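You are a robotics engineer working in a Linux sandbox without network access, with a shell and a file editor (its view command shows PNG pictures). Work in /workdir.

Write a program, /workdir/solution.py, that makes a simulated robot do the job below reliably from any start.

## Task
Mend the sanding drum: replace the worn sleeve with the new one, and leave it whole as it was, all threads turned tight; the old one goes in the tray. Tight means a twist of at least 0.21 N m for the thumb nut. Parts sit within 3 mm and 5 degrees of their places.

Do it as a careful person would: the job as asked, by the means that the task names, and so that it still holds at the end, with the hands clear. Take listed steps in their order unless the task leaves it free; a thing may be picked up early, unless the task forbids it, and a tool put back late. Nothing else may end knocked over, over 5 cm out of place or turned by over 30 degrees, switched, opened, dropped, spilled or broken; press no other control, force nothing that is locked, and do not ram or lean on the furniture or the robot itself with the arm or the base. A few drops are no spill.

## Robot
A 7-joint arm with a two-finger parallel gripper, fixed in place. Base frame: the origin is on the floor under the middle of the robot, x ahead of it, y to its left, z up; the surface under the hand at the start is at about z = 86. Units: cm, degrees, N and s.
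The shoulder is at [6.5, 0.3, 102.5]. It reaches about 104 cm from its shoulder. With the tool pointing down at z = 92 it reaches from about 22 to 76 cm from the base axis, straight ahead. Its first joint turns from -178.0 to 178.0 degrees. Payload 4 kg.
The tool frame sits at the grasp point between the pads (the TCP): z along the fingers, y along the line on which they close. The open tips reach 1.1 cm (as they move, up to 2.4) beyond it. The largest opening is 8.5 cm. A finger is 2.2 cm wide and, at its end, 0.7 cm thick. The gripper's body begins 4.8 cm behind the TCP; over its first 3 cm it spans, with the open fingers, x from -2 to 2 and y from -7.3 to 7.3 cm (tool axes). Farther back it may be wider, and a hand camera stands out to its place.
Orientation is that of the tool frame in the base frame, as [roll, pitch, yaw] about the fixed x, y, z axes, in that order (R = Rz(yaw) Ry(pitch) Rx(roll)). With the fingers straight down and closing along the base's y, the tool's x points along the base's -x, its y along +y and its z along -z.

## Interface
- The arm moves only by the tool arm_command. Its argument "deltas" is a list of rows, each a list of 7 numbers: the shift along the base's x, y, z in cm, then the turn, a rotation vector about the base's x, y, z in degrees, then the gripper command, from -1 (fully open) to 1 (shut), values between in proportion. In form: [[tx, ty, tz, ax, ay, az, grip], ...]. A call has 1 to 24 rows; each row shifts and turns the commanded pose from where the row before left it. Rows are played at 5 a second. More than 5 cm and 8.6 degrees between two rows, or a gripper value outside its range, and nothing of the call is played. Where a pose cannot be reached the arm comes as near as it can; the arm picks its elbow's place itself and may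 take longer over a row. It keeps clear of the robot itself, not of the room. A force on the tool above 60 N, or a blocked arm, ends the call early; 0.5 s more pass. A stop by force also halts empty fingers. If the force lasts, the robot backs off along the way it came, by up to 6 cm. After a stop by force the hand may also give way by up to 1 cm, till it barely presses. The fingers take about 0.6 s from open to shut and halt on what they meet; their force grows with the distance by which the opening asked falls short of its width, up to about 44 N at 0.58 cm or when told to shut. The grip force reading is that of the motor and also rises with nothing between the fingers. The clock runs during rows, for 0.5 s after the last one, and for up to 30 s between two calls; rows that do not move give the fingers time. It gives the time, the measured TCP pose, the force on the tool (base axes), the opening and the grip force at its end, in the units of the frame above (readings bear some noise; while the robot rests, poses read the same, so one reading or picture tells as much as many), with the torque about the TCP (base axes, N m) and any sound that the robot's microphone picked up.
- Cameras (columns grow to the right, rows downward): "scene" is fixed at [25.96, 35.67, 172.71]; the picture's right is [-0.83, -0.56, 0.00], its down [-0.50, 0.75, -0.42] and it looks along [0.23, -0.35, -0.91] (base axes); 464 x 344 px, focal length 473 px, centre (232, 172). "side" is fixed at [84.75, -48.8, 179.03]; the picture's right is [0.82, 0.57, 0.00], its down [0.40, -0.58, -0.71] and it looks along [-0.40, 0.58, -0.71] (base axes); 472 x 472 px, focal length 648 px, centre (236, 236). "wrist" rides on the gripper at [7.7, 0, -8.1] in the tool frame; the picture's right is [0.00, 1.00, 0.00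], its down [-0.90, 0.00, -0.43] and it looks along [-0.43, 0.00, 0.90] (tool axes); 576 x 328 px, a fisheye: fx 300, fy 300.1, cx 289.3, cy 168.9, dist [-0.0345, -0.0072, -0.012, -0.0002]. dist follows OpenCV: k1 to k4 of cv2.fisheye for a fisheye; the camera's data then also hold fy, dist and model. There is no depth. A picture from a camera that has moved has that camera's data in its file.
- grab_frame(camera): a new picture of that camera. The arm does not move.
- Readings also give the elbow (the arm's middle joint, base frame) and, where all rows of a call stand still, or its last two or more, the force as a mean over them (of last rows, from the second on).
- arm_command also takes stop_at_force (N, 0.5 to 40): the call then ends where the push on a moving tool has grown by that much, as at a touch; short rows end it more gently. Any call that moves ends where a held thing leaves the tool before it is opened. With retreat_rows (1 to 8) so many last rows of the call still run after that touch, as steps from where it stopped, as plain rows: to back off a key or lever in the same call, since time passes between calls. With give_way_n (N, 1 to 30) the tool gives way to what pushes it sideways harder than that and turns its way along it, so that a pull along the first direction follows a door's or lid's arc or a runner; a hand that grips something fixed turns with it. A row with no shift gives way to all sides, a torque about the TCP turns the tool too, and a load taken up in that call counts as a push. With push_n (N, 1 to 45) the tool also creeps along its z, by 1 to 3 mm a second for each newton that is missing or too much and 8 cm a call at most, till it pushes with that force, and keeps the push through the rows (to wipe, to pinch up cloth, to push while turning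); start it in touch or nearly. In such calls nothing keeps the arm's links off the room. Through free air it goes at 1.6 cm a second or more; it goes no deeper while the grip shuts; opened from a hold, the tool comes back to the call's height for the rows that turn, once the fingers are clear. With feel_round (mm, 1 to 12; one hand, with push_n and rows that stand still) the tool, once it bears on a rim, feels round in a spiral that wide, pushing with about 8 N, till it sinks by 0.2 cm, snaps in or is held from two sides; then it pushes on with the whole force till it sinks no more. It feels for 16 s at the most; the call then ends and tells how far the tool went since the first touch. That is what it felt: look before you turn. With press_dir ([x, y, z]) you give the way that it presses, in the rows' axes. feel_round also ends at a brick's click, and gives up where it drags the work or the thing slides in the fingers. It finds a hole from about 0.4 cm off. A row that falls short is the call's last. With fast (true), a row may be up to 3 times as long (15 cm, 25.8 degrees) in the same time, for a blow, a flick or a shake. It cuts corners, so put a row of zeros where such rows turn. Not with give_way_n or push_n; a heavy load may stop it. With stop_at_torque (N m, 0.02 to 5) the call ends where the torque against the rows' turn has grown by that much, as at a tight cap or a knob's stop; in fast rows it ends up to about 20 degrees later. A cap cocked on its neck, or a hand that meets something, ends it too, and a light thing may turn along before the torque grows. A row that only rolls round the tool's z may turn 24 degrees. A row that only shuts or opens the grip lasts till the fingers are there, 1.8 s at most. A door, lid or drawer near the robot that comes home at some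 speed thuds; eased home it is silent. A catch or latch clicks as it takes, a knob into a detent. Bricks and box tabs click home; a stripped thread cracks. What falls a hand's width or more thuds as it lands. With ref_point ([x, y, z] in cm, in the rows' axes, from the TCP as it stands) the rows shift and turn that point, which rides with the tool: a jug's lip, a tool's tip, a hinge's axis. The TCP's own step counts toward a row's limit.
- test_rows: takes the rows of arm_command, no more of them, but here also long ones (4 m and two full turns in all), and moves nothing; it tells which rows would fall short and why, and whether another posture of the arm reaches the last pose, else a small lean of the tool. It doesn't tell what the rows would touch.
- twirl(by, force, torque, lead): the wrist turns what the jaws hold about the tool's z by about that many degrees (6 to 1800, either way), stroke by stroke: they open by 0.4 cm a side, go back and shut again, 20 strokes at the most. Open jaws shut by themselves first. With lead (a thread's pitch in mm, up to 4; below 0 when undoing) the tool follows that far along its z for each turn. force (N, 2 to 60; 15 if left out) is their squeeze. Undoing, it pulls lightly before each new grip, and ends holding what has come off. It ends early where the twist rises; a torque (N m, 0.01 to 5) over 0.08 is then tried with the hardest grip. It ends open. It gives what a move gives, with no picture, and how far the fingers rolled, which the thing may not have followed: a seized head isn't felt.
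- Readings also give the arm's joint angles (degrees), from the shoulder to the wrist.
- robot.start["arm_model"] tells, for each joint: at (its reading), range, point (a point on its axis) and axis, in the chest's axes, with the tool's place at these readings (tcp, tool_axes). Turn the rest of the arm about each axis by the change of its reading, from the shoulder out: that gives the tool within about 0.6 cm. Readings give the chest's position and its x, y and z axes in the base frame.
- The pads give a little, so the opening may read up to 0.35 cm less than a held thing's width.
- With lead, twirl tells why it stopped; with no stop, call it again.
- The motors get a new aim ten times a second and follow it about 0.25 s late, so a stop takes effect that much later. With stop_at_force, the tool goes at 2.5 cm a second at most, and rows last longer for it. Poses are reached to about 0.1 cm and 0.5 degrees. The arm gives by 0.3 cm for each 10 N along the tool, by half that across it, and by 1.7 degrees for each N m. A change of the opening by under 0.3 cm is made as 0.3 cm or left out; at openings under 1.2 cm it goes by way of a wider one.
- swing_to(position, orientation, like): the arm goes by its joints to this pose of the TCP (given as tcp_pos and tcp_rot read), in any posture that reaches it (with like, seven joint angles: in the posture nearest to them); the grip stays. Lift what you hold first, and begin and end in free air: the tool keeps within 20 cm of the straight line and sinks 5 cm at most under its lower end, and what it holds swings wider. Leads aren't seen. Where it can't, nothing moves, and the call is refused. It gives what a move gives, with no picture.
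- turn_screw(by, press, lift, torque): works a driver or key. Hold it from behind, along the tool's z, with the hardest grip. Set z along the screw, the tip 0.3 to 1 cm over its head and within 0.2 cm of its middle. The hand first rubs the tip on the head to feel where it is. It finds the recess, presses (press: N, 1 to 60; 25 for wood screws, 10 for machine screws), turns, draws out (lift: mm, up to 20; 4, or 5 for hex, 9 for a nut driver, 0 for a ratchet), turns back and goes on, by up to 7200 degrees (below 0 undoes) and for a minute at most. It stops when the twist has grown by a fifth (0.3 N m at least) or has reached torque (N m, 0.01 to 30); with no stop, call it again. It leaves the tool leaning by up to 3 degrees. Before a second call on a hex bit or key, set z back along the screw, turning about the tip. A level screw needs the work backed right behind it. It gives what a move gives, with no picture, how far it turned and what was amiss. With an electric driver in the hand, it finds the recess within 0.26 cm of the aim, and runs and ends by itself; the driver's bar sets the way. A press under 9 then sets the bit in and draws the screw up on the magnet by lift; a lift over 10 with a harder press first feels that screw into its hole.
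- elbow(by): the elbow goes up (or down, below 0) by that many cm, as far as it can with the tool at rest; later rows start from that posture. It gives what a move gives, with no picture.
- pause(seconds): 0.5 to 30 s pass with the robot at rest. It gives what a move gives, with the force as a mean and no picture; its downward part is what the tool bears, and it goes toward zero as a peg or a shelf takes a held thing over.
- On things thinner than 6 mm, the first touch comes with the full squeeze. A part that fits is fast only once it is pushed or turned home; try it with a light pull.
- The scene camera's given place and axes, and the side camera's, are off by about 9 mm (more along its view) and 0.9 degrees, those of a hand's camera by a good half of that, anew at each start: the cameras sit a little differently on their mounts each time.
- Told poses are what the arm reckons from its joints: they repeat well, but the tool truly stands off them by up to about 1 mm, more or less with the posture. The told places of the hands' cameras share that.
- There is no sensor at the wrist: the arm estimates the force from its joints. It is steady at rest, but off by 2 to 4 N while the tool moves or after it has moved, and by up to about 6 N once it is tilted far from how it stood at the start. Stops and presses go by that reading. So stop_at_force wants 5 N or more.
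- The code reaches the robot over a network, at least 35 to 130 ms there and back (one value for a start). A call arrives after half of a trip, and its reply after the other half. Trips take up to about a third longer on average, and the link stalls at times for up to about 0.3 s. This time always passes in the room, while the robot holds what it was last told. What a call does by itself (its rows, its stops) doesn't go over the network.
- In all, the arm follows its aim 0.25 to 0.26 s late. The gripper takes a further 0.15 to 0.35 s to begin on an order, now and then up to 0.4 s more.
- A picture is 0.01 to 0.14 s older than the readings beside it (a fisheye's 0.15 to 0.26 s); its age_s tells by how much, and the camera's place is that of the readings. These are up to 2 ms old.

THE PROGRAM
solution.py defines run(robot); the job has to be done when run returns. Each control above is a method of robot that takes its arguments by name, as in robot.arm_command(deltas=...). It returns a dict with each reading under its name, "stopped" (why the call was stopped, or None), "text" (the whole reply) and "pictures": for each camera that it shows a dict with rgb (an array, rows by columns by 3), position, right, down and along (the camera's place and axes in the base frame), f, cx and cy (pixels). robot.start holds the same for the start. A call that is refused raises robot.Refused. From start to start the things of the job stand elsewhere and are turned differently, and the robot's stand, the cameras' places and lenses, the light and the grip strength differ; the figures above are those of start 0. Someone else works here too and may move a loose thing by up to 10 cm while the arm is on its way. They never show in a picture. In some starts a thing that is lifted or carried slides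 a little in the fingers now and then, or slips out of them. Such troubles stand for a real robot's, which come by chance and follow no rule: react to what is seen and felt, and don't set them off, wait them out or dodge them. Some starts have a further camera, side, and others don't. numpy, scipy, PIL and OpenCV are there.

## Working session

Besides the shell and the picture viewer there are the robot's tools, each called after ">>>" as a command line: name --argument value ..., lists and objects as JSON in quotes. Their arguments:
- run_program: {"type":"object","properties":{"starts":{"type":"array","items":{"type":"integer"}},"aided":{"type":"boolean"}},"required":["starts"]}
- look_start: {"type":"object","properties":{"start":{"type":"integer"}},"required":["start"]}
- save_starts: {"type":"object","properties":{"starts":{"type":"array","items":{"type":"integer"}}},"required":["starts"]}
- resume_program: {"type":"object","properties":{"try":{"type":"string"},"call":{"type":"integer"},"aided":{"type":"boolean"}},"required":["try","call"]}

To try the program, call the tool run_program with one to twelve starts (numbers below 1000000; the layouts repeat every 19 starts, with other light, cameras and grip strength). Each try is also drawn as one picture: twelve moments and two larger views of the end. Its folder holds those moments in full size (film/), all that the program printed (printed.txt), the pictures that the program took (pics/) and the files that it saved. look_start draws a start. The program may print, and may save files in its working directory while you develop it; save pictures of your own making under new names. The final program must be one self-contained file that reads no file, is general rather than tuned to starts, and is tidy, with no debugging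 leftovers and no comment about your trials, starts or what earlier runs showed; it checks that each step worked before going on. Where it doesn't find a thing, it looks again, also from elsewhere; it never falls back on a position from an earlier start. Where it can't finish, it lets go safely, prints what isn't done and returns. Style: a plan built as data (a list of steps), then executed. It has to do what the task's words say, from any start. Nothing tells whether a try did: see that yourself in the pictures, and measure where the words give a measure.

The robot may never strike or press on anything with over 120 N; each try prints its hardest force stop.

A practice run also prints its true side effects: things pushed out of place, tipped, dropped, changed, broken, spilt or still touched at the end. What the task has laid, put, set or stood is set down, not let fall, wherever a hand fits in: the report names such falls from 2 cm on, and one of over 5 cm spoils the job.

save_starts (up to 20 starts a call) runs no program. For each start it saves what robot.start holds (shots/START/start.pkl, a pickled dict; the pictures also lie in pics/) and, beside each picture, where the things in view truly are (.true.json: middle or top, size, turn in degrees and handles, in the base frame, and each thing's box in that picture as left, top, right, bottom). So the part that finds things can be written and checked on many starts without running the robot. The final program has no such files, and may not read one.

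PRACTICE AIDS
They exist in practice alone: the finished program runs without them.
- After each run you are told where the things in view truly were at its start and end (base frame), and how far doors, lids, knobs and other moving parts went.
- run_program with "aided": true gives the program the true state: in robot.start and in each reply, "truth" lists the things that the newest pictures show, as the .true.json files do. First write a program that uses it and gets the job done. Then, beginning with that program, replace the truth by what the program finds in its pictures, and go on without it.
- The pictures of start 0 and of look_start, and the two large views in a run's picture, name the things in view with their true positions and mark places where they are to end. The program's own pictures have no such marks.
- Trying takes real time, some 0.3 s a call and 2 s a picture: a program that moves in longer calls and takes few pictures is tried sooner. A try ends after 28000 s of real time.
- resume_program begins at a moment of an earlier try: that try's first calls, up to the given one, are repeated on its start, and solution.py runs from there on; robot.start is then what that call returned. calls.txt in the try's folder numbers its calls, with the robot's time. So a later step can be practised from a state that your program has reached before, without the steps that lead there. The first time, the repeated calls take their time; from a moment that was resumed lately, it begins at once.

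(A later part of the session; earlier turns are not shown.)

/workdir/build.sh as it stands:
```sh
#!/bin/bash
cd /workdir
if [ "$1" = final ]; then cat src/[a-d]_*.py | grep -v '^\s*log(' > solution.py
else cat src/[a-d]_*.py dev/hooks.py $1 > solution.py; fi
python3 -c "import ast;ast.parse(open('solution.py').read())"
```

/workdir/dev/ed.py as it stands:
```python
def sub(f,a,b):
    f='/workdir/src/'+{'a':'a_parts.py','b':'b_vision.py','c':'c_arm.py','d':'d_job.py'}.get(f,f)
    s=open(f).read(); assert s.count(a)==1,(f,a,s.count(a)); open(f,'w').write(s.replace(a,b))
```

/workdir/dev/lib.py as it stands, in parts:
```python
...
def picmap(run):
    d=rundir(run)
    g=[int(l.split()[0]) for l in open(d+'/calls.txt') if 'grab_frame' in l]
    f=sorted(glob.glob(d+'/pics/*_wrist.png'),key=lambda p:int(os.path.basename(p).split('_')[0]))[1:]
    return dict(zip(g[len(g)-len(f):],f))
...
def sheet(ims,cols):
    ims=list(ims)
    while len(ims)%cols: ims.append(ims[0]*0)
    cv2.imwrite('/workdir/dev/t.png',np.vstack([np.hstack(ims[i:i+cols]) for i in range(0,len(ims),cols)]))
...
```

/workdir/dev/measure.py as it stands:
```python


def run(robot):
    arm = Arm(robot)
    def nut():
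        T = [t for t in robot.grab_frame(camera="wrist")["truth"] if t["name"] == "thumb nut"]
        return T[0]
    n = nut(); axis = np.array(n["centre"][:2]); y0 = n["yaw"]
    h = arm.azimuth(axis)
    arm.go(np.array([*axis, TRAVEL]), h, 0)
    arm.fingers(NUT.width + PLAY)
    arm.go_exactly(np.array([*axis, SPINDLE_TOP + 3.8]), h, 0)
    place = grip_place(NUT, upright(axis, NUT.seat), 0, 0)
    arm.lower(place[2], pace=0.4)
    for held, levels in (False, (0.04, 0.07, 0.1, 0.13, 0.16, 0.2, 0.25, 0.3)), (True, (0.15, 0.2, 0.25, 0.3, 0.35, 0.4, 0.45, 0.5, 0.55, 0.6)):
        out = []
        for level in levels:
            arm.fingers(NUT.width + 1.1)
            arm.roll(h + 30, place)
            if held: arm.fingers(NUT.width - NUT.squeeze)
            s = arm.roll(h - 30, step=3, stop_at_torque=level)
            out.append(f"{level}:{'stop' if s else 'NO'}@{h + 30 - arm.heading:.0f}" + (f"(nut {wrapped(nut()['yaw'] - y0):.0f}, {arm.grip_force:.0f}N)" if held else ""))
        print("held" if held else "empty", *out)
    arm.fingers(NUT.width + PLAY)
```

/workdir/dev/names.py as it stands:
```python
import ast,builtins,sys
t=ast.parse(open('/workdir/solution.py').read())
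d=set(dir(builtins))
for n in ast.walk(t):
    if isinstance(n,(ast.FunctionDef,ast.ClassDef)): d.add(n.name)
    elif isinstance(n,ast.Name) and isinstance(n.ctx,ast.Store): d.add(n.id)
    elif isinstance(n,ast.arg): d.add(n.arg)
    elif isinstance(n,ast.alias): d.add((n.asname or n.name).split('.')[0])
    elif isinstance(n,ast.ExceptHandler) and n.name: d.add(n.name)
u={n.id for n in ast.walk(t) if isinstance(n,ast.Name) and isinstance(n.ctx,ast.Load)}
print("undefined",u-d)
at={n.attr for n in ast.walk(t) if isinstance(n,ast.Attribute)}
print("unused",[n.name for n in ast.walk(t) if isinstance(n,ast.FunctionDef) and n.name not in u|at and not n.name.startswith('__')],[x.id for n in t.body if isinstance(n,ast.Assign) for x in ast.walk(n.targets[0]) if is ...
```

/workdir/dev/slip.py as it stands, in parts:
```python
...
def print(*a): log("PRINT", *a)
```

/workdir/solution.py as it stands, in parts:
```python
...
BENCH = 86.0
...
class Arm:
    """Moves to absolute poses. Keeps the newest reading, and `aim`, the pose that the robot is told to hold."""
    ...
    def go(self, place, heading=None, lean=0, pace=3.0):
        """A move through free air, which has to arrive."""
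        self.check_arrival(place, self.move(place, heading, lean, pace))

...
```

>>> resume_program --try "035_start135" --call 339 --aided true

```text
start 135: the program ran to its end; ended at 853 s after 72 calls; force stops 0; side effects: none; picture: runs/038_start135/film.png
truly, at the start (base frame, cm): new sleeve middle [54.1, 12.4, 88.5], turned 177.0 degrees; pressure plate middle [62.4, 3.0, 95.6], turned -90.0 degrees; blue collar middle [62.4, 3.0, 96.8], turned -90.0 degrees; thumb nut middle [62.4, 3.0, 98.3], turned -90.0 degrees; worn sleeve middle [62.4, 3.0, 92.5], turned -90.0 degrees; drum scrap top [65.7, 17.9, 86.4], turned -67.0 degrees; vice screw bar middle [40.9, -20.0, 90.6], turned to 0.0 degrees (shut 0.0, open 200.0); vice jaw middle [48.4, -20.0, 93.0], slid to 0.0 (shut 0.0, open 8.0)
truly, at the end (base frame, cm): new sleeve middle [62.4, 3.0, 92.5], turned -165.0 degrees; pressure plate middle [62.4, 3.0, 95.6], turned -90.0 degrees; blue collar middle [62.4, 2.9, 96.8], turned -90.0 degrees; thumb nut middle [62.4, 3.0, 98.3], turned -154.0 degrees; worn sleeve middle [65.7, 17.8, 88.9], turned -76.0 degrees; drum scrap top [65.7, 17.9, 86.4], turned -67.0 degrees; tray middle [65.7, 17.9, 87.2], turned -67.0 degrees; open wax tin middle [80.0, -5.0, 87.1], turned -90.0 degrees; pencil middle [75.5, 18.0, 86.4], turned -85.0 degrees; vice jaw middle [48.4, -20.0, 93.0], slid to 0.0 (shut 0.0, open 8.0); vice screw bar middle [40.9, -20.0, 90.6], turned to 0.0 degrees (shut 0.0, open 200.0); pine offcut middle [77.0, 35.0, 87.0], turned -80.0 degrees; finishing sponge middle [83.0, -28.0, 87.6]; wooden mallet middle [91.0, -13.0, 89.0], turned 2.0 degrees; dowel tin middle [87.0, 37.0, 88.0], turned -90.0 degrees
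truly, parts that move: vice screw bar turns from 0 (shut) to 200 (open) degrees: 0 at the start, 0 to 0 on the way, 0 at the end; vice jaw slides from 0 (shut) to 80 (open) mm: 0 at the start, 0 to 0 on the way, 0 at the end; sander switch turns from -10 (shut) to 10 (open) degrees: -10 at the start, -10 to -10 on the way, -10 at the end; sanding disc turns from 0 (shut) to 360 (open) degrees: 0 at the start, 0 to 0 on the way, 0 at the end
empty 0.04:stop@21 0.07:stop@34 0.1:NO@60 0.13:stop@15 0.16:NO@60 0.2:NO@60 0.25:NO@60 0.3:NO@60
held 0.15:stop@1(nut 0, 35N) 0.2:stop@0(nut 1, 36N) 0.25:stop@1(nut 1, 36N) 0.3:stop@1(nut 1, 36N) 0.35:stop@21(nut -1, 33N) 0.4:stop@22(nut -1, 32N) 0.45:stop@21(nut -1, 32N) 0.5:stop@24(nut -2, 32N) 0.55:stop@23(nut -2, 39N) 0.6:NO@60(nut -3, 33N)
```

```bash
cd /workdir && cat > dev/probe.py <<'E'


def run(robot):
    arm = Arm(robot)
    arm.go(np.array([50, 10, 115.]), 10, 0)
    def ok(row):
        back = [-v for v in row]
        try:
            robot.arm_command(deltas=[[*row, -1], [*back, -1]]); return "ok"
        except robot.Refused: return "NO"
    for name, k in (("x", 0), ("z", 2)):
        print(name, [(s, ok([s * (k == 0), 0, s * (k == 2), 0, 0, 20])) for s in (0.02, 0.05, 0.1, 0.15, 0.2, 0.3, 0.5, 1.0)])
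    print("tilt", [(s, ok([0, 0, 0, s, 0, 20])) for s in (0.1, 0.2, 0.4, 0.8, 1.5, 3)])
    print("angle", [(s, ok([0, 0, 0, 0, 0, s])) for s in (23, 23.9, 24, 24.05, 24.5)])
E
cat old/solution_035_final.py dev/probe.py > solution.py; tail -4 runs/036_start128/calls.txt
```

```text
448 933.2 s arm_command
449 935.6 s arm_command
450 935.6 s grab_frame
451 937.2 s arm_command
```

>>> resume_program --try "035_start128" --call 407

```text
start 128: the program ran to its end; ended at 874 s after 28 calls; force stops 0; side effects: none; picture: runs/039_start128/film.png
truly, at the start (base frame, cm): new sleeve middle [68.9, 8.5, 88.5], turned -140.0 degrees; pressure plate middle [62.4, -2.0, 95.6], turned -90.0 degrees; blue collar middle [62.4, -2.0, 96.8], turned -90.0 degrees; thumb nut middle [62.4, -2.0, 98.3], turned -90.0 degrees; worn sleeve middle [62.4, -2.0, 92.5], turned -90.0 degrees; drum scrap top [56.5, 10.0, 86.4], turned -75.0 degrees; vice jaw middle [48.4, -25.0, 93.0], slid to 0.0 (shut 0.0, open 8.0); vice screw bar middle [40.9, -25.0, 90.6], turned to 0.0 degrees (shut 0.0, open 200.0); tray middle [56.5, 10.0, 87.2], turned -75.0 degrees
truly, at the end (base frame, cm): new sleeve middle [62.4, -2.0, 92.5], turned -134.0 degrees; pressure plate middle [62.4, -2.0, 95.6], turned -90.0 degrees; blue collar middle [62.4, -2.0, 96.8], turned -88.0 degrees; thumb nut middle [62.4, -2.0, 98.3], turned -1.0 degrees; worn sleeve middle [56.6, 9.9, 88.9], turned -73.0 degrees; drum scrap top [56.5, 10.0, 86.4], turned -75.0 degrees; tray middle [56.5, 10.0, 87.2], turned -75.0 degrees; pencil middle [75.5, 13.0, 86.4], turned -85.0 degrees; vice jaw middle [48.4, -25.0, 93.0], slid to 0.0 (shut 0.0, open 8.0); pine offcut middle [77.0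, 30.0, 87.0], turned -80.0 degrees; vice screw bar middle [40.9, -25.0, 90.6], turned to 0.0 degrees (shut 0.0, open 200.0)
truly, parts that move: vice jaw slides from 0 (shut) to 80 (open) mm: 0 at the start, 0 to 0 on the way, 0 at the end; vice screw bar turns from 0 (shut) to 200 (open) degrees: 0 at the start, 0 to 0 on the way, 0 at the end; sander switch turns from -10 (shut) to 10 (open) degrees: -10 at the start, -10 to -10 on the way, -10 at the end; sanding disc turns from 0 (shut) to 360 (open) degrees: 0 at the start, 0 to 0 on the way, 0 at the end
x [(0.02, 'ok'), (0.05, 'ok'), (0.1, 'ok'), (0.15, 'ok'), (0.2, 'ok'), (0.3, 'NO'), (0.5, 'NO'), (1.0, 'NO')]
z [(0.02, 'ok'), (0.05, 'ok'), (0.1, 'ok'), (0.15, 'ok'), (0.2, 'NO'), (0.3, 'NO'), (0.5, 'NO'), (1.0, 'NO')]
tilt [(0.1, 'ok'), (0.2, 'ok'), (0.4, 'ok'), (0.8, 'ok'), (1.5, 'ok'), (3, 'ok')]
angle [(23, 'ok'), (23.9, 'ok'), (24, 'ok'), (24.05, 'ok'), (24.5, 'NO')]
```

```bash
cd /workdir/dev && python3 - <<'E'
from ed import sub
sub('c','''        count = max(int(np.ceil(abs(heading - self.heading) / step)), 1)
''','''        shift = np.zeros(3) if place is None else place - start
        count = int(np.ceil(max(abs(heading - self.heading) / step, np.linalg.norm(shift) / ROLL_SHIFT, 1)))
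''')
sub('c','''np.array([*(np.zeros(3) if place is None else place - start), 0, 0, heading - self.heading]) / count''','''np.array([*shift, 0, 0, heading - self.heading]) / count''')
sub('c','''ELBOW_LOW = BENCH + 38 ''','''ROLL_SHIFT = 0.15           # the most that a row may shift the tool while it rolls it fast
ELBOW_LOW = BENCH + 38 ''')
E
cd /workdir && ./build.sh final && python3 dev/names.py; awk 'length>120' solution.py | wc -l; diff solution.py old/solution_035_final.py; cp solution.py old/solution_040_final.py
```

```text
undefined set()
unused [] []
0
621d620
< ROLL_SHIFT = 0.15           # the most that a row may shift the tool while it rolls it fast
788,789c787
<         shift = np.zeros(3) if place is None else place - start
<         count = int(np.ceil(max(abs(heading - self.heading) / step, np.linalg.norm(shift) / ROLL_SHIFT, 1)))
---
>         count = max(int(np.ceil(abs(heading - self.heading) / step)), 1)
791c789
<         row = np.array([*shift, 0, 0, heading - self.heading]) / count
---
>         row = np.array([*(np.zeros(3) if place is None else place - start), 0, 0, heading - self.heading]) / count
```

>>> run_program --starts '[136,137,138,139,140,141,142,143,144,145,146,147]'

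```text
start 136: the program ran to its end; ended at 726 s after 345 calls; force stops 0; side effects: none; picture: runs/040_start136/film.png
truly, at the start (base frame, cm): new sleeve middle [38.6, 9.2, 88.5], turned -175.0 degrees; pressure plate middle [47.4, 13.0, 95.6], turned -90.0 degrees; blue collar middle [47.4, 13.0, 96.8], turned -90.0 degrees; thumb nut middle [47.4, 13.0, 98.3], turned -90.0 degrees; worn sleeve middle [47.4, 13.0, 92.5], turned -90.0 degrees; drum scrap top [48.2, 27.9, 86.4], turned 72.0 degrees; vice jaw middle [33.4, -10.0, 93.0], slid to 0.0 (shut 0.0, open 8.0); vice screw bar middle [25.9, -10.0, 90.6], turned to 0.0 degrees (shut 0.0, open 200.0); tray middle [48.2, 27.9, 87.2], turned 72.0 degrees; open wax tin middle [65.0, 5.0, 87.1], turned -90.0 degrees; pencil middle [60.5, 28.0, 86.4], turned -85.0 degrees
truly, at the end (base frame, cm): new sleeve middle [47.4, 13.0, 92.5], turned -141.0 degrees; pressure plate middle [47.4, 13.0, 95.6], turned 19.0 degrees; blue collar middle [47.4, 12.9, 96.8], turned -96.0 degrees; thumb nut middle [47.4, 13.0, 98.3], turned -16.0 degrees; worn sleeve middle [48.5, 27.8, 88.9], turned -87.0 degrees; drum scrap top [48.2, 27.9, 86.4], turned 72.0 degrees; tray middle [48.2, 27.9, 87.2], turned 72.0 degrees; vice jaw middle [33.4, -10.0, 93.0], slid to 0.0 (shut 0.0, open 8.0); open wax tin middle [65.0, 5.0, 87.1], turned -90.0 degrees; pencil middle [60.5, 28.0, 86.4], turned -85.0 degrees; vice screw bar middle [25.9, -10.0, 90.6], turned to 0.0 degrees (shut 0.0, open 200.0); sander switch middle [79.5, 10.0, 91.5], turned to -10.0 degrees (shut -10.0, open 10.0); sanding disc middle [82.6, 24.0, 99.0], turned to 0.0 degrees (shut 0.0, open 360.0)
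truly, parts that move: vice jaw slides from 0 (shut) to 80 (open) mm: 0 at the start, 0 to 0 on the way, 0 at the end; vice screw bar turns from 0 (shut) to 200 (open) degrees: 0 at the start, 0 to 0 on the way, 0 at the end; sander switch turns from -10 (shut) to 10 (open) degrees: -10 at the start, -10 to -10 on the way, -10 at the end; sanding disc turns from 0 (shut) to 360 (open) degrees: 0 at the start, 0 to 0 on the way, 0 at the end
put back the pressure plate: the pressure plate is no longer where it was
The drum is mended.

start 137: the program ran to its end; ended at 708 s after 340 calls; force stops 0; side effects: none; picture: runs/040_start137/film.png
truly, at the start (base frame, cm): new sleeve middle [43.5, -3.3, 88.5], turned 16.0 degrees; pressure plate middle [52.4, -2.0, 95.6], turned -90.0 degrees; blue collar middle [52.4, -2.0, 96.8], turned -90.0 degrees; thumb nut middle [52.4, -2.0, 98.3], turned -90.0 degrees; worn sleeve middle [52.4, -2.0, 92.5], turned -90.0 degrees; drum scrap top [54.8, 11.5, 86.4], turned -116.0 degrees; vice jaw middle [38.4, -25.0, 93.0], slid to 0.0 (shut 0.0, open 8.0); vice screw bar middle [30.9, -25.0, 90.6], turned to 0.0 degrees (shut 0.0, open 200.0); tray middle [54.8, 11.5, 87.2], turned -116.0 degrees; open wax tin middle [70.0, -10.0, 87.1], turned -90.0 degrees; pencil middle [65.5, 13.0, 86.4], turned -85.0 degrees
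truly, at the end (base frame, cm): new sleeve middle [52.4, -2.0, 92.5], turned 63.0 degrees; pressure plate middle [52.5, -2.0, 95.6], turned -90.0 degrees; blue collar middle [52.4, -2.0, 96.8], turned -90.0 degrees; thumb nut middle [52.4, -2.0, 98.3], turned 6.0 degrees; worn sleeve middle [54.7, 11.3, 88.9], turned -89.0 degrees; drum scrap top [54.8, 11.5, 86.4], turned -116.0 degrees; tray middle [54.8, 11.5, 87.2], turned -116.0 degrees; vice jaw middle [38.4, -25.0, 93.0], slid to 0.0 (shut 0.0, open 8.0); open wax tin middle [70.0, -10.0, 87.1], turned -90.0 degrees; pencil middle [65.5, 13.0, 86.4], turned -85.0 degrees; vice screw bar middle [30.9, -25.0, 90.6], turned to 0.0 degrees (shut 0.0, open 200.0); sander switch middle [84.5, -5.0, 91.5], turned to -10.0 degrees (shut -10.0, open 10.0); sanding disc middle [87.6, 9.0, 99.0], turned to 0.0 degrees (shut 0.0, open 360.0)
truly, parts that move: vice jaw slides from 0 (shut) to 80 (open) mm: 0 at the start, 0 to 0 on the way, 0 at the end; vice screw bar turns from 0 (shut) to 200 (open) degrees: 0 at the start, 0 to 0 on the way, 0 at the end; sanding disc turns from 0 (shut) to 360 (open) degrees: 0 at the start, 0 to 0 on the way, 0 at the end; sander switch turns from -10 (shut) to 10 (open) degrees: -10 at the start, -10 to -10 on the way, -10 at the end
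The drum is mended.

start 138: the program ran to its end; ended at 737 s after 342 calls; force stops 0; side effects: none; picture: runs/040_start138/film.png
truly, at the start (base frame, cm): new sleeve middle [72.7, 21.0, 88.5], turned 167.0 degrees; pressure plate middle [67.4, 3.0, 95.6], turned -90.0 degrees; blue collar middle [67.4, 3.0, 96.8], turned -90.0 degrees; thumb nut middle [67.4, 3.0, 98.3], turned -90.0 degrees; worn sleeve middle [67.4, 3.0, 92.5], turned -90.0 degrees; drum scrap top [60.4, 14.9, 86.4], turned -97.0 degrees
truly, at the end (base frame, cm): new sleeve middle [67.4, 3.0, 92.5], turned -163.0 degrees; pressure plate middle [67.4, 3.0, 95.6], turned -90.0 degrees; blue collar middle [67.4, 3.0, 96.8], turned -119.0 degrees; thumb nut middle [67.4, 3.0, 98.3], turned -133.0 degrees; worn sleeve middle [60.6, 15.0, 88.9], turned -108.0 degrees; drum scrap top [60.4, 14.9, 86.4], turned -97.0 degrees; tray middle [60.4, 14.9, 87.2], turned -97.0 degrees; vice jaw middle [53.4, -20.0, 93.0], slid to 0.0 (shut 0.0, open 8.0); open wax tin middle [85.0, -5.0, 87.1], turned -90.0 degrees; pencil middle [80.5, 18.0, 86.4], turned -85.0 degrees; vice screw bar middle [45.9, -20.0, 90.6], turned to 0.0 degrees (shut 0.0, open 200.0); sander switch middle [99.5, 0.0, 91.5], turned to -10.0 degrees (shut -10.0, open 10.0); sanding disc middle [102.6, 14.0, 99.0], turned to 0.0 degrees (shut 0.0, open 360.0)
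truly, parts that move: vice jaw slides from 0 (shut) to 80 (open) mm: 0 at the start, 0 to 0 on the way, 0 at the end; vice screw bar turns from 0 (shut) to 200 (open) degrees: 0 at the start, 0 to 0 on the way, 0 at the end; sanding disc turns from 0 (shut) to 360 (open) degrees: 0 at the start, 0 to 0 on the way, 0 at the end; sander switch turns from -10 (shut) to 10 (open) degrees: -10 at the start, -10 to -10 on the way, -10 at the end
The drum is mended.

start 139: the program ran to its end; ended at 748 s after 342 calls; force stops 0; side effects: none; picture: runs/040_start139/film.png
truly, at the start (base frame, cm): new sleeve middle [71.8, 17.2, 88.5], turned 67.0 degrees; pressure plate middle [67.4, -2.0, 95.6], turned -90.0 degrees; blue collar middle [67.4, -2.0, 96.8], turned -90.0 degrees; thumb nut middle [67.4, -2.0, 98.3], turned -90.0 degrees; worn sleeve middle [67.4, -2.0, 92.5], turned -90.0 degrees; drum scrap top [59.2, 12.5, 86.4], turned -90.0 degrees; vice screw bar middle [45.9, -25.0, 90.6], turned to 0.0 degrees (shut 0.0, open 200.0); vice jaw middle [53.4, -25.0, 93.0], slid to 0.0 (shut 0.0, open 8.0)
truly, at the end (base frame, cm): new sleeve middle [67.4, -2.0, 92.5], turned 50.0 degrees; pressure plate middle [67.4, -2.0, 95.6], turned -89.0 degrees; blue collar middle [67.4, -2.0, 96.8], turned -106.0 degrees; thumb nut middle [67.4, -2.0, 98.3], turned -17.0 degrees; worn sleeve middle [59.2, 12.6, 88.9], turned -74.0 degrees; drum scrap top [59.2, 12.5, 86.4], turned -90.0 degrees; tray middle [59.2, 12.5, 87.2], turned -90.0 degrees; vice jaw middle [53.4, -25.0, 93.0], slid to 0.0 (shut 0.0, open 8.0); open wax tin middle [85.0, -10.0, 87.1], turned -90.0 degrees; pencil middle [80.5, 13.0, 86.4], turned -85.0 degrees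; vice screw bar middle [45.9, -25.0, 90.6], turned to 0.0 degrees (shut 0.0, open 200.0); sander switch middle [99.5, -5.0, 91.5], turned to -10.0 degrees (shut -10.0, open 10.0); sanding disc middle [102.6, 9.0, 99.0], turned to 0.0 degrees (shut 0.0, open 360.0)
truly, parts that move: vice screw bar turns from 0 (shut) to 200 (open) degrees: 0 at the start, 0 to 0 on the way, 0 at the end; vice jaw slides from 0 (shut) to 80 (open) mm: 0 at the start, 0 to 0 on the way, 0 at the end; sanding disc turns from 0 (shut) to 360 (open) degrees: 0 at the start, 0 to 0 on the way, 0 at the end; sander switch turns from -10 (shut) to 10 (open) degrees: -10 at the start, -10 to -10 on the way, -10 at the end
The drum is mended.

start 140: the program ran to its end; ended at 737 s after 341 calls; force stops 0; side effects: none; picture: runs/040_start140/film.png
truly, at the start (base frame, cm): new sleeve middle [62.7, 20.8, 88.5], turned 180.0 degrees; pressure plate middle [57.4, 8.0, 95.6], turned -90.0 degrees; blue collar middle [57.4, 8.0, 96.8], turned -90.0 degrees; thumb nut middle [57.4, 8.0, 98.3], turned -90.0 degrees; worn sleeve middle [57.4, 8.0, 92.5], turned -90.0 degrees; drum scrap top [50.9, 22.8, 86.4], turned -75.0 degrees; vice jaw middle [43.4, -15.0, 93.0], slid to 0.0 (shut 0.0, open 8.0); vice screw bar middle [35.9, -15.0, 90.6], turned to 0.0 degrees (shut 0.0, open 200.0)
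truly, at the end (base frame, cm): new sleeve middle [57.4, 7.9, 92.5], turned -162.0 degrees; pressure plate middle [57.4, 8.0, 95.6], turned -91.0 degrees; blue collar middle [57.5, 8.0, 96.8], turned -92.0 degrees; thumb nut middle [57.4, 8.0, 98.3], turned 126.0 degrees; worn sleeve middle [51.1, 22.8, 88.9], turned -87.0 degrees; drum scrap top [50.9, 22.8, 86.4], turned -75.0 degrees; tray middle [50.9, 22.8, 87.2], turned -75.0 degrees; vice jaw middle [43.4, -15.0, 93.0], slid to 0.0 (shut 0.0, open 8.0); open wax tin middle [75.0, 0.0, 87.1], turned -90.0 degrees; pencil middle [70.5, 23.0, 86.4], turned -85.0 degrees; vice screw bar middle [35.9, -15.0, 90.6], turned to 0.0 degrees (shut 0.0, open 200.0); sander switch middle [89.5, 5.0, 91.5], turned to -10.0 degrees (shut -10.0, open 10.0); sanding disc middle [92.6, 19.0, 99.0], turned to 0.0 degrees (shut 0.0, open 360.0)
truly, parts that move: vice jaw slides from 0 (shut) to 80 (open) mm: 0 at the start, 0 to 0 on the way, 0 at the end; vice screw bar turns from 0 (shut) to 200 (open) degrees: 0 at the start, 0 to 0 on the way, 0 at the end; sanding disc turns from 0 (shut) to 360 (open) degrees: 0 at the start, 0 to 0 on the way, 0 at the end; sander switch turns from -10 (shut) to 10 (open) degrees: -10 at the start, -10 to -10 on the way, -10 at the end
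The drum is mended.

start 141: the program ran to its end; ended at 823 s after 364 calls; force stops 0; side effects: none; picture: runs/040_start141/film.png
truly, at the start (base frame, cm): new sleeve middle [72.9, 23.9, 88.5], turned 24.0 degrees; pressure plate middle [67.4, 13.0, 95.6], turned -90.0 degrees; blue collar middle [67.4, 13.0, 96.8], turned -90.0 degrees; thumb nut middle [67.4, 13.0, 98.3], turned -90.0 degrees; worn sleeve middle [67.4, 13.0, 92.5], turned -90.0 degrees; drum scrap top [61.6, 28.7, 86.4], turned -79.0 degrees; vice screw bar middle [45.9, -10.0, 90.6], turned to 0.0 degrees (shut 0.0, open 200.0); vice jaw middle [53.4, -10.0, 93.0], slid to 0.0 (shut 0.0, open 8.0)
truly, at the end (base frame, cm): new sleeve middle [67.4, 13.0, 92.5], turned 16.0 degrees; pressure plate middle [67.4, 13.0, 95.6], turned -92.0 degrees; blue collar middle [67.4, 13.0, 96.8], turned 81.0 degrees; thumb nut middle [67.4, 13.0, 98.3], turned -154.0 degrees; worn sleeve middle [61.6, 28.8, 88.9], turned -90.0 degrees; drum scrap top [61.6, 28.7, 86.4], turned -79.0 degrees; tray middle [61.6, 28.7, 87.2], turned -79.0 degrees; vice jaw middle [53.4, -10.0, 93.0], slid to 0.0 (shut 0.0, open 8.0); open wax tin middle [85.0, 5.0, 87.1], turned -90.0 degrees; pencil middle [80.5, 28.0, 86.4], turned -85.0 degrees; vice screw bar middle [45.9, -10.0, 90.6], turned to 0.0 degrees (shut 0.0, open 200.0); sander switch middle [99.5, 10.0, 91.5], turned to -10.0 degrees (shut -10.0, open 10.0); sanding disc middle [102.6, 24.0, 99.0], turned to 0.0 degrees (shut 0.0, open 360.0)
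truly, parts that move: vice screw bar turns from 0 (shut) to 200 (open) degrees: 0 at the start, 0 to 0 on the way, 0 at the end; vice jaw slides from 0 (shut) to 80 (open) mm: 0 at the start, 0 to 0 on the way, 0 at the end; sander switch turns from -10 (shut) to 10 (open) degrees: -10 at the start, -10 to -10 on the way, -10 at the end; sanding disc turns from 0 (shut) to 360 (open) degrees: 0 at the start, 0 to 0 on the way, 0 at the end
put back the blue collar: the blue collar is no longer where it was
The drum is mended.

start 142: the program ran to its end; ended at 696 s after 336 calls; force stops 0; side effects: none; picture: runs/040_start142/film.png
truly, at the start (base frame, cm): new sleeve middle [58.9, 13.2, 88.5], turned 64.0 degrees; pressure plate middle [52.4, 3.0, 95.6], turned -90.0 degrees; blue collar middle [52.4, 3.0, 96.8], turned -90.0 degrees; thumb nut middle [52.4, 3.0, 98.3], turned -90.0 degrees; worn sleeve middle [52.4, 3.0, 92.5], turned -90.0 degrees; drum scrap top [47.4, 12.7, 86.4], turned -95.0 degrees; vice jaw middle [38.4, -20.0, 93.0], slid to 0.0 (shut 0.0, open 8.0); vice screw bar middle [30.9, -20.0, 90.6], turned to 0.0 degrees (shut 0.0, open 200.0); tray middle [47.4, 12.7, 87.2], turned -95.0 degrees; open wax tin middle [70.0, -5.0, 87.1], turned -90.0 degrees
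truly, at the end (base frame, cm): new sleeve middle [52.4, 3.0, 92.5], turned 73.0 degrees; pressure plate middle [52.4, 3.0, 95.6], turned -91.0 degrees; blue collar middle [52.4, 3.0, 96.8], turned -121.0 degrees; thumb nut middle [52.4, 3.0, 98.3], turned 180.0 degrees; worn sleeve middle [47.3, 12.6, 88.9], turned -77.0 degrees; drum scrap top [47.4, 12.7, 86.4], turned -95.0 degrees; tray middle [47.4, 12.7, 87.2], turned -95.0 degrees; vice jaw middle [38.4, -20.0, 93.0], slid to 0.0 (shut 0.0, open 8.0); open wax tin middle [70.0, -5.0, 87.1], turned -90.0 degrees; pencil middle [65.5, 18.0, 86.4], turned -85.0 degrees; vice screw bar middle [30.9, -20.0, 90.6], turned to 0.0 degrees (shut 0.0, open 200.0); sander switch middle [84.5, 0.0, 91.5], turned to -10.0 degrees (shut -10.0, open 10.0); sanding disc middle [87.5, 14.0, 99.0], turned to 0.0 degrees (shut 0.0, open 360.0)
truly, parts that move: vice jaw slides from 0 (shut) to 80 (open) mm: 0 at the start, 0 to 0 on the way, 0 at the end; vice screw bar turns from 0 (shut) to 200 (open) degrees: 0 at the start, 0 to 0 on the way, 0 at the end; sanding disc turns from 0 (shut) to 360 (open) degrees: 0 at the start, 0 to 0 on the way, 0 at the end; sander switch turns from -10 (shut) to 10 (open) degrees: -10 at the start, -10 to -10 on the way, -10 at the end
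The drum is mended.

start 143: the program ran to its end; ended at 997 s after 460 calls; force stops 0; side effects: none; picture: runs/040_start143/film.png
truly, at the start (base frame, cm): new sleeve middle [59.3, 21.9, 88.5], turned -95.0 degrees; pressure plate middle [52.4, 8.0, 95.6], turned -90.0 degrees; blue collar middle [52.4, 8.0, 96.8], turned -90.0 degrees; thumb nut middle [52.4, 8.0, 98.3], turned -90.0 degrees; worn sleeve middle [52.4, 8.0, 92.5], turned -90.0 degrees; drum scrap top [46.6, 26.0, 86.4], turned -114.0 degrees; tray middle [46.6, 26.0, 87.2], turned -114.0 degrees
truly, at the end (base frame, cm): new sleeve middle [52.4, 8.0, 92.5], turned -168.0 degrees; pressure plate middle [52.4, 8.0, 95.6], turned 123.0 degrees; blue collar middle [52.5, 8.0, 96.8], turned -104.0 degrees; thumb nut middle [52.4, 8.0, 98.3], turned 125.0 degrees; worn sleeve middle [46.6, 25.9, 88.9], turned -83.0 degrees; drum scrap top [46.6, 26.0, 86.4], turned -114.0 degrees; vice jaw middle [38.4, -15.0, 93.0], slid to 0.0 (shut 0.0, open 8.0); tray middle [46.6, 26.0, 87.2], turned -114.0 degrees; open wax tin middle [70.0, 0.0, 87.1], turned -90.0 degrees; pencil middle [65.5, 23.0, 86.4], turned -85.0 degrees; vice screw bar middle [30.9, -15.0, 90.6], turned to 0.0 degrees (shut 0.0, open 200.0); sander switch middle [84.5, 5.0, 91.5], turned to -10.0 degrees (shut -10.0, open 10.0); sanding disc middle [87.6, 19.0, 99.0], turned to 0.0 degrees (shut 0.0, open 360.0)
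truly, parts that move: vice jaw slides from 0 (shut) to 80 (open) mm: 0 at the start, 0 to 0 on the way, 0 at the end; vice screw bar turns from 0 (shut) to 200 (open) degrees: 0 at the start, 0 to 0 on the way, 0 at the end; sanding disc turns from 0 (shut) to 360 (open) degrees: 0 at the start, 0 to 0 on the way, 0 at the end; sander switch turns from -10 (shut) to 10 (open) degrees: -10 at the start, -10 to -10 on the way, -10 at the end
take off the pressure plate: the arm did not arrive (stopped in row 21: the held thing left the tool; the commanded pose is now the measured one)
put back the blue collar: the arm did not arrive (stopped in row 6: the held thing left the tool; the commanded pose is now the measured one)
The drum is mended.

start 144: the program ran to its end; ended at 730 s after 342 calls; force stops 0; side effects: none; picture: runs/040_start144/film.png
truly, at the start (base frame, cm): new sleeve middle [67.6, 14.7, 88.5], turned 17.0 degrees; pressure plate middle [57.4, 13.0, 95.6], turned -90.0 degrees; blue collar middle [57.4, 13.0, 96.8], turned -90.0 degrees; thumb nut middle [57.4, 13.0, 98.3], turned -90.0 degrees; worn sleeve middle [57.4, 13.0, 92.5], turned -90.0 degrees; drum scrap top [56.0, 28.4, 86.4], turned -83.0 degrees; vice jaw middle [43.4, -10.0, 93.0], slid to 0.0 (shut 0.0, open 8.0); vice screw bar middle [35.9, -10.0, 90.6], turned to 0.0 degrees (shut 0.0, open 200.0); open wax tin middle [75.0, 5.0, 87.1], turned -90.0 degrees
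truly, at the end (base frame, cm): new sleeve middle [57.4, 13.0, 92.5], turned -57.0 degrees; pressure plate middle [57.5, 13.0, 95.6], turned -98.0 degrees; blue collar middle [57.5, 13.0, 96.8], turned -91.0 degrees; thumb nut middle [57.4, 13.0, 98.3], turned 138.0 degrees; worn sleeve middle [56.0, 28.2, 88.9], turned -44.0 degrees; drum scrap top [56.0, 28.4, 86.4], turned -83.0 degrees; tray middle [56.0, 28.4, 87.2], turned -83.0 degrees; vice jaw middle [43.4, -10.0, 93.0], slid to 0.0 (shut 0.0, open 8.0); open wax tin middle [75.0, 5.0, 87.1], turned -90.0 degrees; pencil middle [70.5, 28.0, 86.4], turned -85.0 degrees; vice screw bar middle [35.9, -10.0, 90.6], turned to 0.0 degrees (shut 0.0, open 200.0); sander switch middle [89.5, 10.0, 91.5], turned to -10.0 degrees (shut -10.0, open 10.0); sanding disc middle [92.6, 24.0, 99.0], turned to 0.0 degrees (shut 0.0, open 360.0)
truly, parts that move: vice jaw slides from 0 (shut) to 80 (open) mm: 0 at the start, 0 to 0 on the way, 0 at the end; vice screw bar turns from 0 (shut) to 200 (open) degrees: 0 at the start, 0 to 0 on the way, 0 at the end; sander switch turns from -10 (shut) to 10 (open) degrees: -10 at the start, -10 to -10 on the way, -10 at the end; sanding disc turns from 0 (shut) to 360 (open) degrees: 0 at the start, 0 to 0 on the way, 0 at the end
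The drum is mended.

start 145: the program ran to its end; ended at 713 s after 350 calls; force stops 0; side effects: none; picture: runs/040_start145/film.png
truly, at the start (base frame, cm): new sleeve middle [51.0, 28.4, 88.5], turned 92.0 degrees; pressure plate middle [52.4, 3.0, 95.6], turned -90.0 degrees; blue collar middle [52.4, 3.0, 96.8], turned -90.0 degrees; thumb nut middle [52.4, 3.0, 98.3], turned -90.0 degrees; worn sleeve middle [52.4, 3.0, 92.5], turned -90.0 degrees; drum scrap top [45.1, 17.1, 86.4], turned -82.0 degrees; tray middle [45.1, 17.1, 87.2], turned -82.0 degrees
truly, at the end (base frame, cm): new sleeve middle [52.4, 3.0, 92.5], turned 24.0 degrees; pressure plate middle [52.4, 3.0, 95.6], turned -91.0 degrees; blue collar middle [52.5, 3.0, 96.8], turned -116.0 degrees; thumb nut middle [52.4, 3.0, 98.3], turned -138.0 degrees; worn sleeve middle [45.3, 17.1, 88.9], turned -85.0 degrees; drum scrap top [45.1, 17.1, 86.4], turned -82.0 degrees; tray middle [45.1, 17.1, 87.2], turned -82.0 degrees; vice jaw middle [38.4, -20.0, 93.0], slid to 0.0 (shut 0.0, open 8.0); open wax tin middle [70.0, -5.0, 87.1], turned -90.0 degrees; pencil middle [65.5, 18.0, 86.4], turned -85.0 degrees; vice screw bar middle [30.9, -20.0, 90.6], turned to 0.0 degrees (shut 0.0, open 200.0); sander switch middle [84.5, 0.0, 91.5], turned to -10.0 degrees (shut -10.0, open 10.0); sanding disc middle [87.6, 14.0, 99.0], turned to 0.0 degrees (shut 0.0, open 360.0)
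truly, parts that move: sanding disc turns from 0 (shut) to 360 (open) degrees: 0 at the start, 0 to 0 on the way, 0 at the end; vice jaw slides from 0 (shut) to 80 (open) mm: 0 at the start, 0 to 0 on the way, 0 at the end; vice screw bar turns from 0 (shut) to 200 (open) degrees: 0 at the start, 0 to 0 on the way, 0 at the end; sander switch turns from -10 (shut) to 10 (open) degrees: -10 at the start, -10 to -10 on the way, -10 at the end
The drum is mended.

start 146: the program ran to its end; ended at 833 s after 384 calls; force stops 0; side effects: none; picture: runs/040_start146/film.png
truly, at the start (base frame, cm): new sleeve middle [64.9, 38.2, 88.5], turned -168.0 degrees; pressure plate middle [62.4, 13.0, 95.6], turned -90.0 degrees; blue collar middle [62.4, 13.0, 96.8], turned -90.0 degrees; thumb nut middle [62.4, 13.0, 98.3], turned -90.0 degrees; worn sleeve middle [62.4, 13.0, 92.5], turned -90.0 degrees; drum scrap top [57.7, 26.5, 86.4], turned -93.0 degrees; tray middle [57.7, 26.5, 87.2], turned -93.0 degrees; vice jaw middle [48.4, -10.0, 93.0], slid to 0.0 (shut 0.0, open 8.0); vice screw bar middle [40.9, -10.0, 90.6], turned to 0.0 degrees (shut 0.0, open 200.0)
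truly, at the end (base frame, cm): new sleeve middle [62.4, 13.0, 92.5], turned 127.0 degrees; pressure plate middle [62.4, 13.0, 95.6], turned -160.0 degrees; blue collar middle [62.4, 13.0, 96.8], turned -92.0 degrees; thumb nut middle [62.4, 13.0, 98.3], turned -170.0 degrees; worn sleeve middle [57.9, 26.4, 88.9], turned 179.0 degrees; drum scrap top [57.7, 26.5, 86.4], turned -93.0 degrees; tray middle [57.7, 26.5, 87.2], turned -93.0 degrees; vice jaw middle [48.4, -10.0, 93.0], slid to 0.0 (shut 0.0, open 8.0); open wax tin middle [80.0, 5.0, 87.1], turned -90.0 degrees; pencil middle [75.5, 28.0, 86.4], turned -85.0 degrees; vice screw bar middle [40.9, -10.0, 90.6], turned to 0.0 degrees (shut 0.0, open 200.0); sander switch middle [94.5, 10.0, 91.5], turned to -10.0 degrees (shut -10.0, open 10.0); sanding disc middle [97.6, 24.0, 99.0], turned to 0.0 degrees (shut 0.0, open 360.0)
truly, parts that move: vice jaw slides from 0 (shut) to 80 (open) mm: 0 at the start, 0 to 0 on the way, 0 at the end; vice screw bar turns from 0 (shut) to 200 (open) degrees: 0 at the start, 0 to 0 on the way, 0 at the end; sander switch turns from -10 (shut) to 10 (open) degrees: -10 at the start, -10 to -10 on the way, -10 at the end; sanding disc turns from 0 (shut) to 360 (open) degrees: 0 at the start, 0 to 0 on the way, 0 at the end
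take off the pressure plate: the arm did not arrive (stopped in row 7: the held thing left the tool; the commanded pose is now the measured one)
start the thumb nut on its thread: the thumb nut has turned in the fingers
The drum is mended.

start 147: the program ran to its end; ended at 757 s after 359 calls; force stops 0; side effects: none; picture: runs/040_start147/film.png
truly, at the start (base frame, cm): new sleeve middle [68.9, 8.5, 88.5], turned -140.0 degrees; pressure plate middle [62.4, -2.0, 95.6], turned -90.0 degrees; blue collar middle [62.4, -2.0, 96.8], turned -90.0 degrees; thumb nut middle [62.4, -2.0, 98.3], turned -90.0 degrees; worn sleeve middle [62.4, -2.0, 92.5], turned -90.0 degrees; drum scrap top [56.5, 10.0, 86.4], turned -75.0 degrees; vice screw bar middle [40.9, -25.0, 90.6], turned to 0.0 degrees (shut 0.0, open 200.0); vice jaw middle [48.4, -25.0, 93.0], slid to 0.0 (shut 0.0, open 8.0)
truly, at the end (base frame, cm): new sleeve middle [62.4, -2.1, 92.5], turned -150.0 degrees; pressure plate middle [62.5, -2.0, 95.6], turned -102.0 degrees; blue collar middle [62.4, -2.0, 96.8], turned 34.0 degrees; thumb nut middle [62.4, -2.0, 98.3], turned 11.0 degrees; worn sleeve middle [56.7, 9.8, 88.9], turned -77.0 degrees; drum scrap top [56.6, 10.0, 86.4], turned -75.0 degrees; tray middle [56.6, 10.0, 87.2], turned -75.0 degrees; vice jaw middle [48.4, -25.0, 93.0], slid to 0.0 (shut 0.0, open 8.0); open wax tin middle [80.0, -10.0, 87.1], turned -90.0 degrees; pencil middle [75.5, 13.0, 86.4], turned -85.0 degrees; vice screw bar middle [40.9, -25.0, 90.6], turned to 0.0 degrees (shut 0.0, open 200.0); sander switch middle [94.5, -5.0, 91.5], turned to -10.0 degrees (shut -10.0, open 10.0); sanding disc middle [97.6, 9.0, 99.0],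 turned to 0.0 degrees (shut 0.0, open 360.0)
truly, parts that move: vice screw bar turns from 0 (shut) to 200 (open) degrees: 0 at the start, 0 to 0 on the way, 0 at the end; vice jaw slides from 0 (shut) to 80 (open) mm: 0 at the start, 0 to 0 on the way, 0 at the end; sanding disc turns from 0 (shut) to 360 (open) degrees: 0 at the start, 0 to 0 on the way, 0 at the end; sander switch turns from -10 (shut) to 10 (open) degrees: -10 at the start, -10 to -10 on the way, -10 at the end
take off the blue collar: the arm did not arrive (stopped in row 17: the held thing left the tool; the commanded pose is now the measured one)
The drum is mended.
```

```bash
cd /workdir && cat old/solution_040_final.py dev/measure.py > solution.py; tail -42 runs/040_start146/calls.txt | tr '\n' ';' | sed 's/ s arm_command//g'
```

```text
343 733.7;344 735.3;345 740.0;346 741.6;347 747.0;348 748.6;349 753.3;350 754.9;351 759.7;352 761.1;353 765.8;354 767.5;355 772.2;356 773.8;357 778.5;358 780.1;359 786.4;360 788.0;361 792.7;362 794.5;363 795.8;364 797.4;365 799.0;366 803.6;367 803.7 s grab_frame;368 805.5;369 807.7;370 809.3;371 810.9;372 812.5;373 815.4;374 817.0;375 818.6;376 820.0;377 821.6;378 824.3;379 825.9;380 827.5;381 829.7;382 829.8 s grab_frame;383 832.6;384 832.7 s grab_frame;
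```

View /workdir/runs/040_start146/film.png

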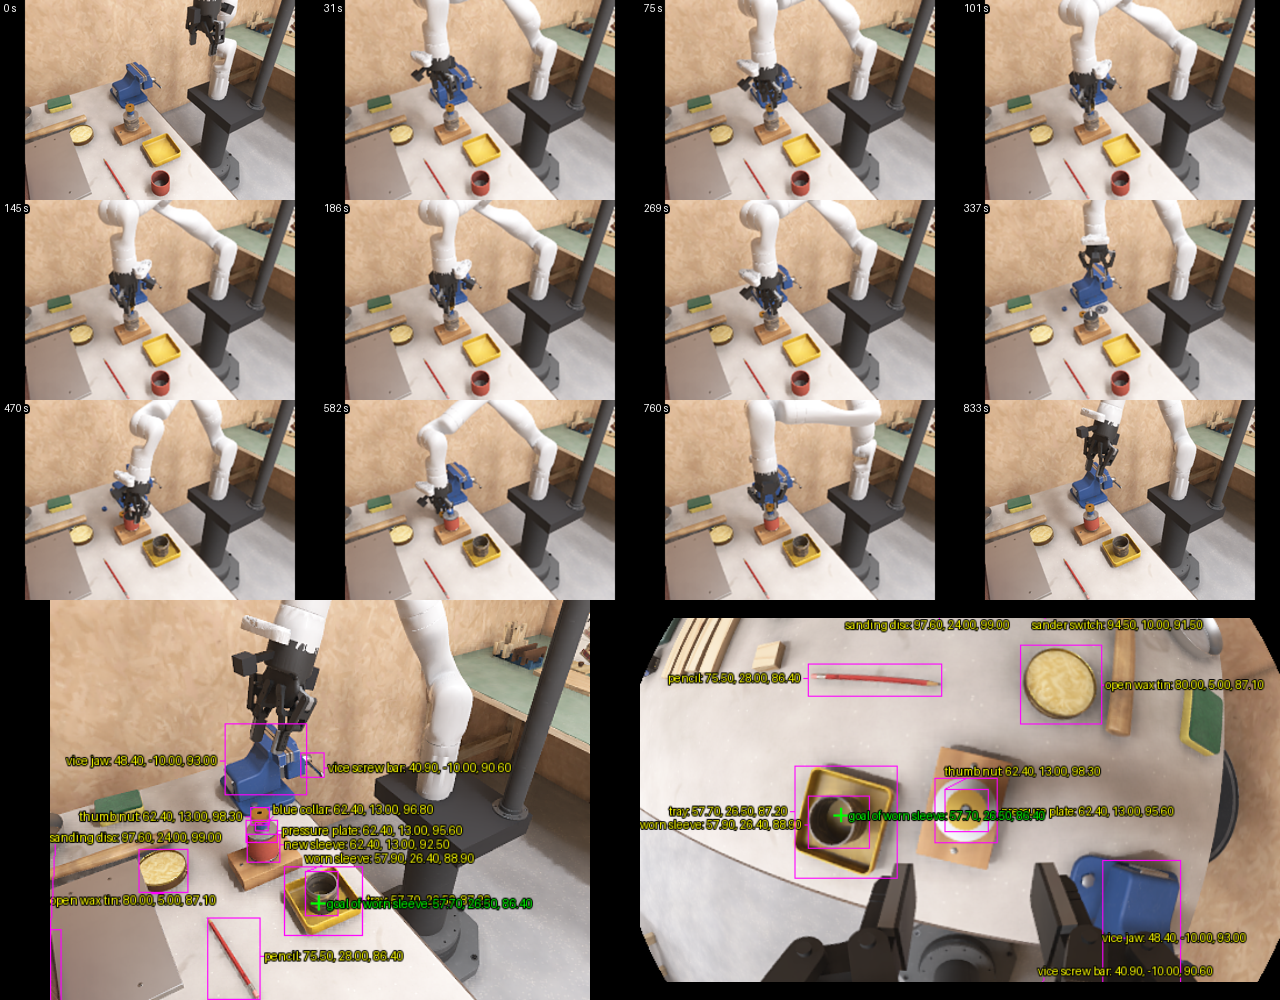

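>>> resume_program --try "040_start146" --call 384 --aided true

```text
start 146: the program ran to its end; ended at 972 s after 72 calls; force stops 0; side effects: none; picture: runs/041_start146/film.png
truly, at the start (base frame, cm): new sleeve middle [64.9, 38.2, 88.5], turned -168.0 degrees; pressure plate middle [62.4, 13.0, 95.6], turned -90.0 degrees; blue collar middle [62.4, 13.0, 96.8], turned -90.0 degrees; thumb nut middle [62.4, 13.0, 98.3], turned -90.0 degrees; worn sleeve middle [62.4, 13.0, 92.5], turned -90.0 degrees; drum scrap top [57.7, 26.5, 86.4], turned -93.0 degrees; tray middle [57.7, 26.5, 87.2], turned -93.0 degrees; vice jaw middle [48.4, -10.0, 93.0], slid to 0.0 (shut 0.0, open 8.0); vice screw bar middle [40.9, -10.0, 90.6], turned to 0.0 degrees (shut 0.0, open 200.0)
truly, at the end (base frame, cm): new sleeve middle [62.4, 13.0, 92.5], turned 127.0 degrees; pressure plate middle [62.4, 13.0, 95.6], turned -160.0 degrees; blue collar middle [62.4, 13.0, 96.8], turned -92.0 degrees; thumb nut middle [62.4, 13.0, 98.3], turned -174.0 degrees; worn sleeve middle [57.9, 26.4, 88.9], turned 179.0 degrees; drum scrap top [57.7, 26.5, 86.4], turned -93.0 degrees; tray middle [57.7, 26.5, 87.2], turned -93.0 degrees; open wax tin middle [80.0, 5.0, 87.1], turned -90.0 degrees; pencil middle [75.5, 28.0, 86.4], turned -85.0 degrees; vice jaw middle [48.4, -10.0, 93.0], slid to 0.0 (shut 0.0, open 8.0); vice screw bar middle [40.9, -10.0, 90.6], turned to 0.0 degrees (shut 0.0, open 200.0); sanding disc middle [97.6, 24.0, 99.0], turned to 0.0 degrees (shut 0.0, open 360.0); pine offcut middle [77.0, 45.0, 87.0], turned -80.0 degrees; finishing sponge middle [83.0, -18.0, 87.6]; wooden mallet middle [91.0, -3.0, 89.0], turned 2.0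 degrees; dowel tin middle [87.0, 47.0, 88.0], turned -90.0 degrees
truly, parts that move: vice jaw slides from 0 (shut) to 80 (open) mm: 0 at the start, 0 to 0 on the way, 0 at the end; vice screw bar turns from 0 (shut) to 200 (open) degrees: 0 at the start, 0 to 0 on the way, 0 at the end; sander switch turns from -10 (shut) to 10 (open) degrees: -10 at the start, -10 to -10 on the way, -10 at the end; sanding disc turns from 0 (shut) to 360 (open) degrees: 0 at the start, 0 to 0 on the way, 0 at the end
empty 0.04:stop@3 0.07:stop@6 0.1:stop@41 0.13:stop@11 0.16:NO@60 0.2:NO@60 0.25:NO@60 0.3:NO@60
held 0.15:stop@1(nut 0, 28N) 0.2:stop@18(nut 0, 27N) 0.25:stop@-0(nut 0, 27N) 0.3:stop@2(nut 0, 29N) 0.35:stop@20(nut -2, 26N) 0.4:stop@21(nut -2, 26N) 0.45:stop@20(nut -2, 26N) 0.5:NO@60(nut -3, 27N) 0.55:stop@22(nut -4, 28N) 0.6:NO@60(nut -4, 27N)
```

```bash
cd /workdir && ./build.sh final && cmp solution.py runs/040_start147/solution.py && echo "identical to the tried file"; grep -c "^def run" solution.py; grep -n -i "truth\|open(\|pickle\|trial\|debug\|start [0-9]" solution.py; tail -22 solution.py; cd dev && python3 - <<'E'
from lib import *
ims=[]
for s in range(136,148):
    pm=picmap(f'040_start{s}'); im=cv2.imread(pm[max(pm)]); im=cv2.resize(im,(400,228)); cv2.putText(im,str(s),(40,20),0,0.6,(0,0,255),2); ims.append(im)
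sheet(ims,3)
E
```

```text
identical to the tried file
1

def attempt(job, robot, aim, step, *parts):
    """Tries a step till it works; gives whether it did."""
    for _ in range(ATTEMPTS):
        try:
            job.take_stock()
            step(job, *parts)
            return True
        except (Trouble, robot.Refused) as trouble:
            print(f"{aim}: {trouble}")
    return False


def run(robot):
    job = Job(robot)
    for index, step in enumerate(PLAN):
        if not attempt(job, robot, *step):
            for last_step in RETREAT:
                attempt(job, robot, *last_step)
            print("Not done: " + "; ".join(aim for aim, *_ in PLAN[index:]))
            return
    print("The drum is mended.")
```

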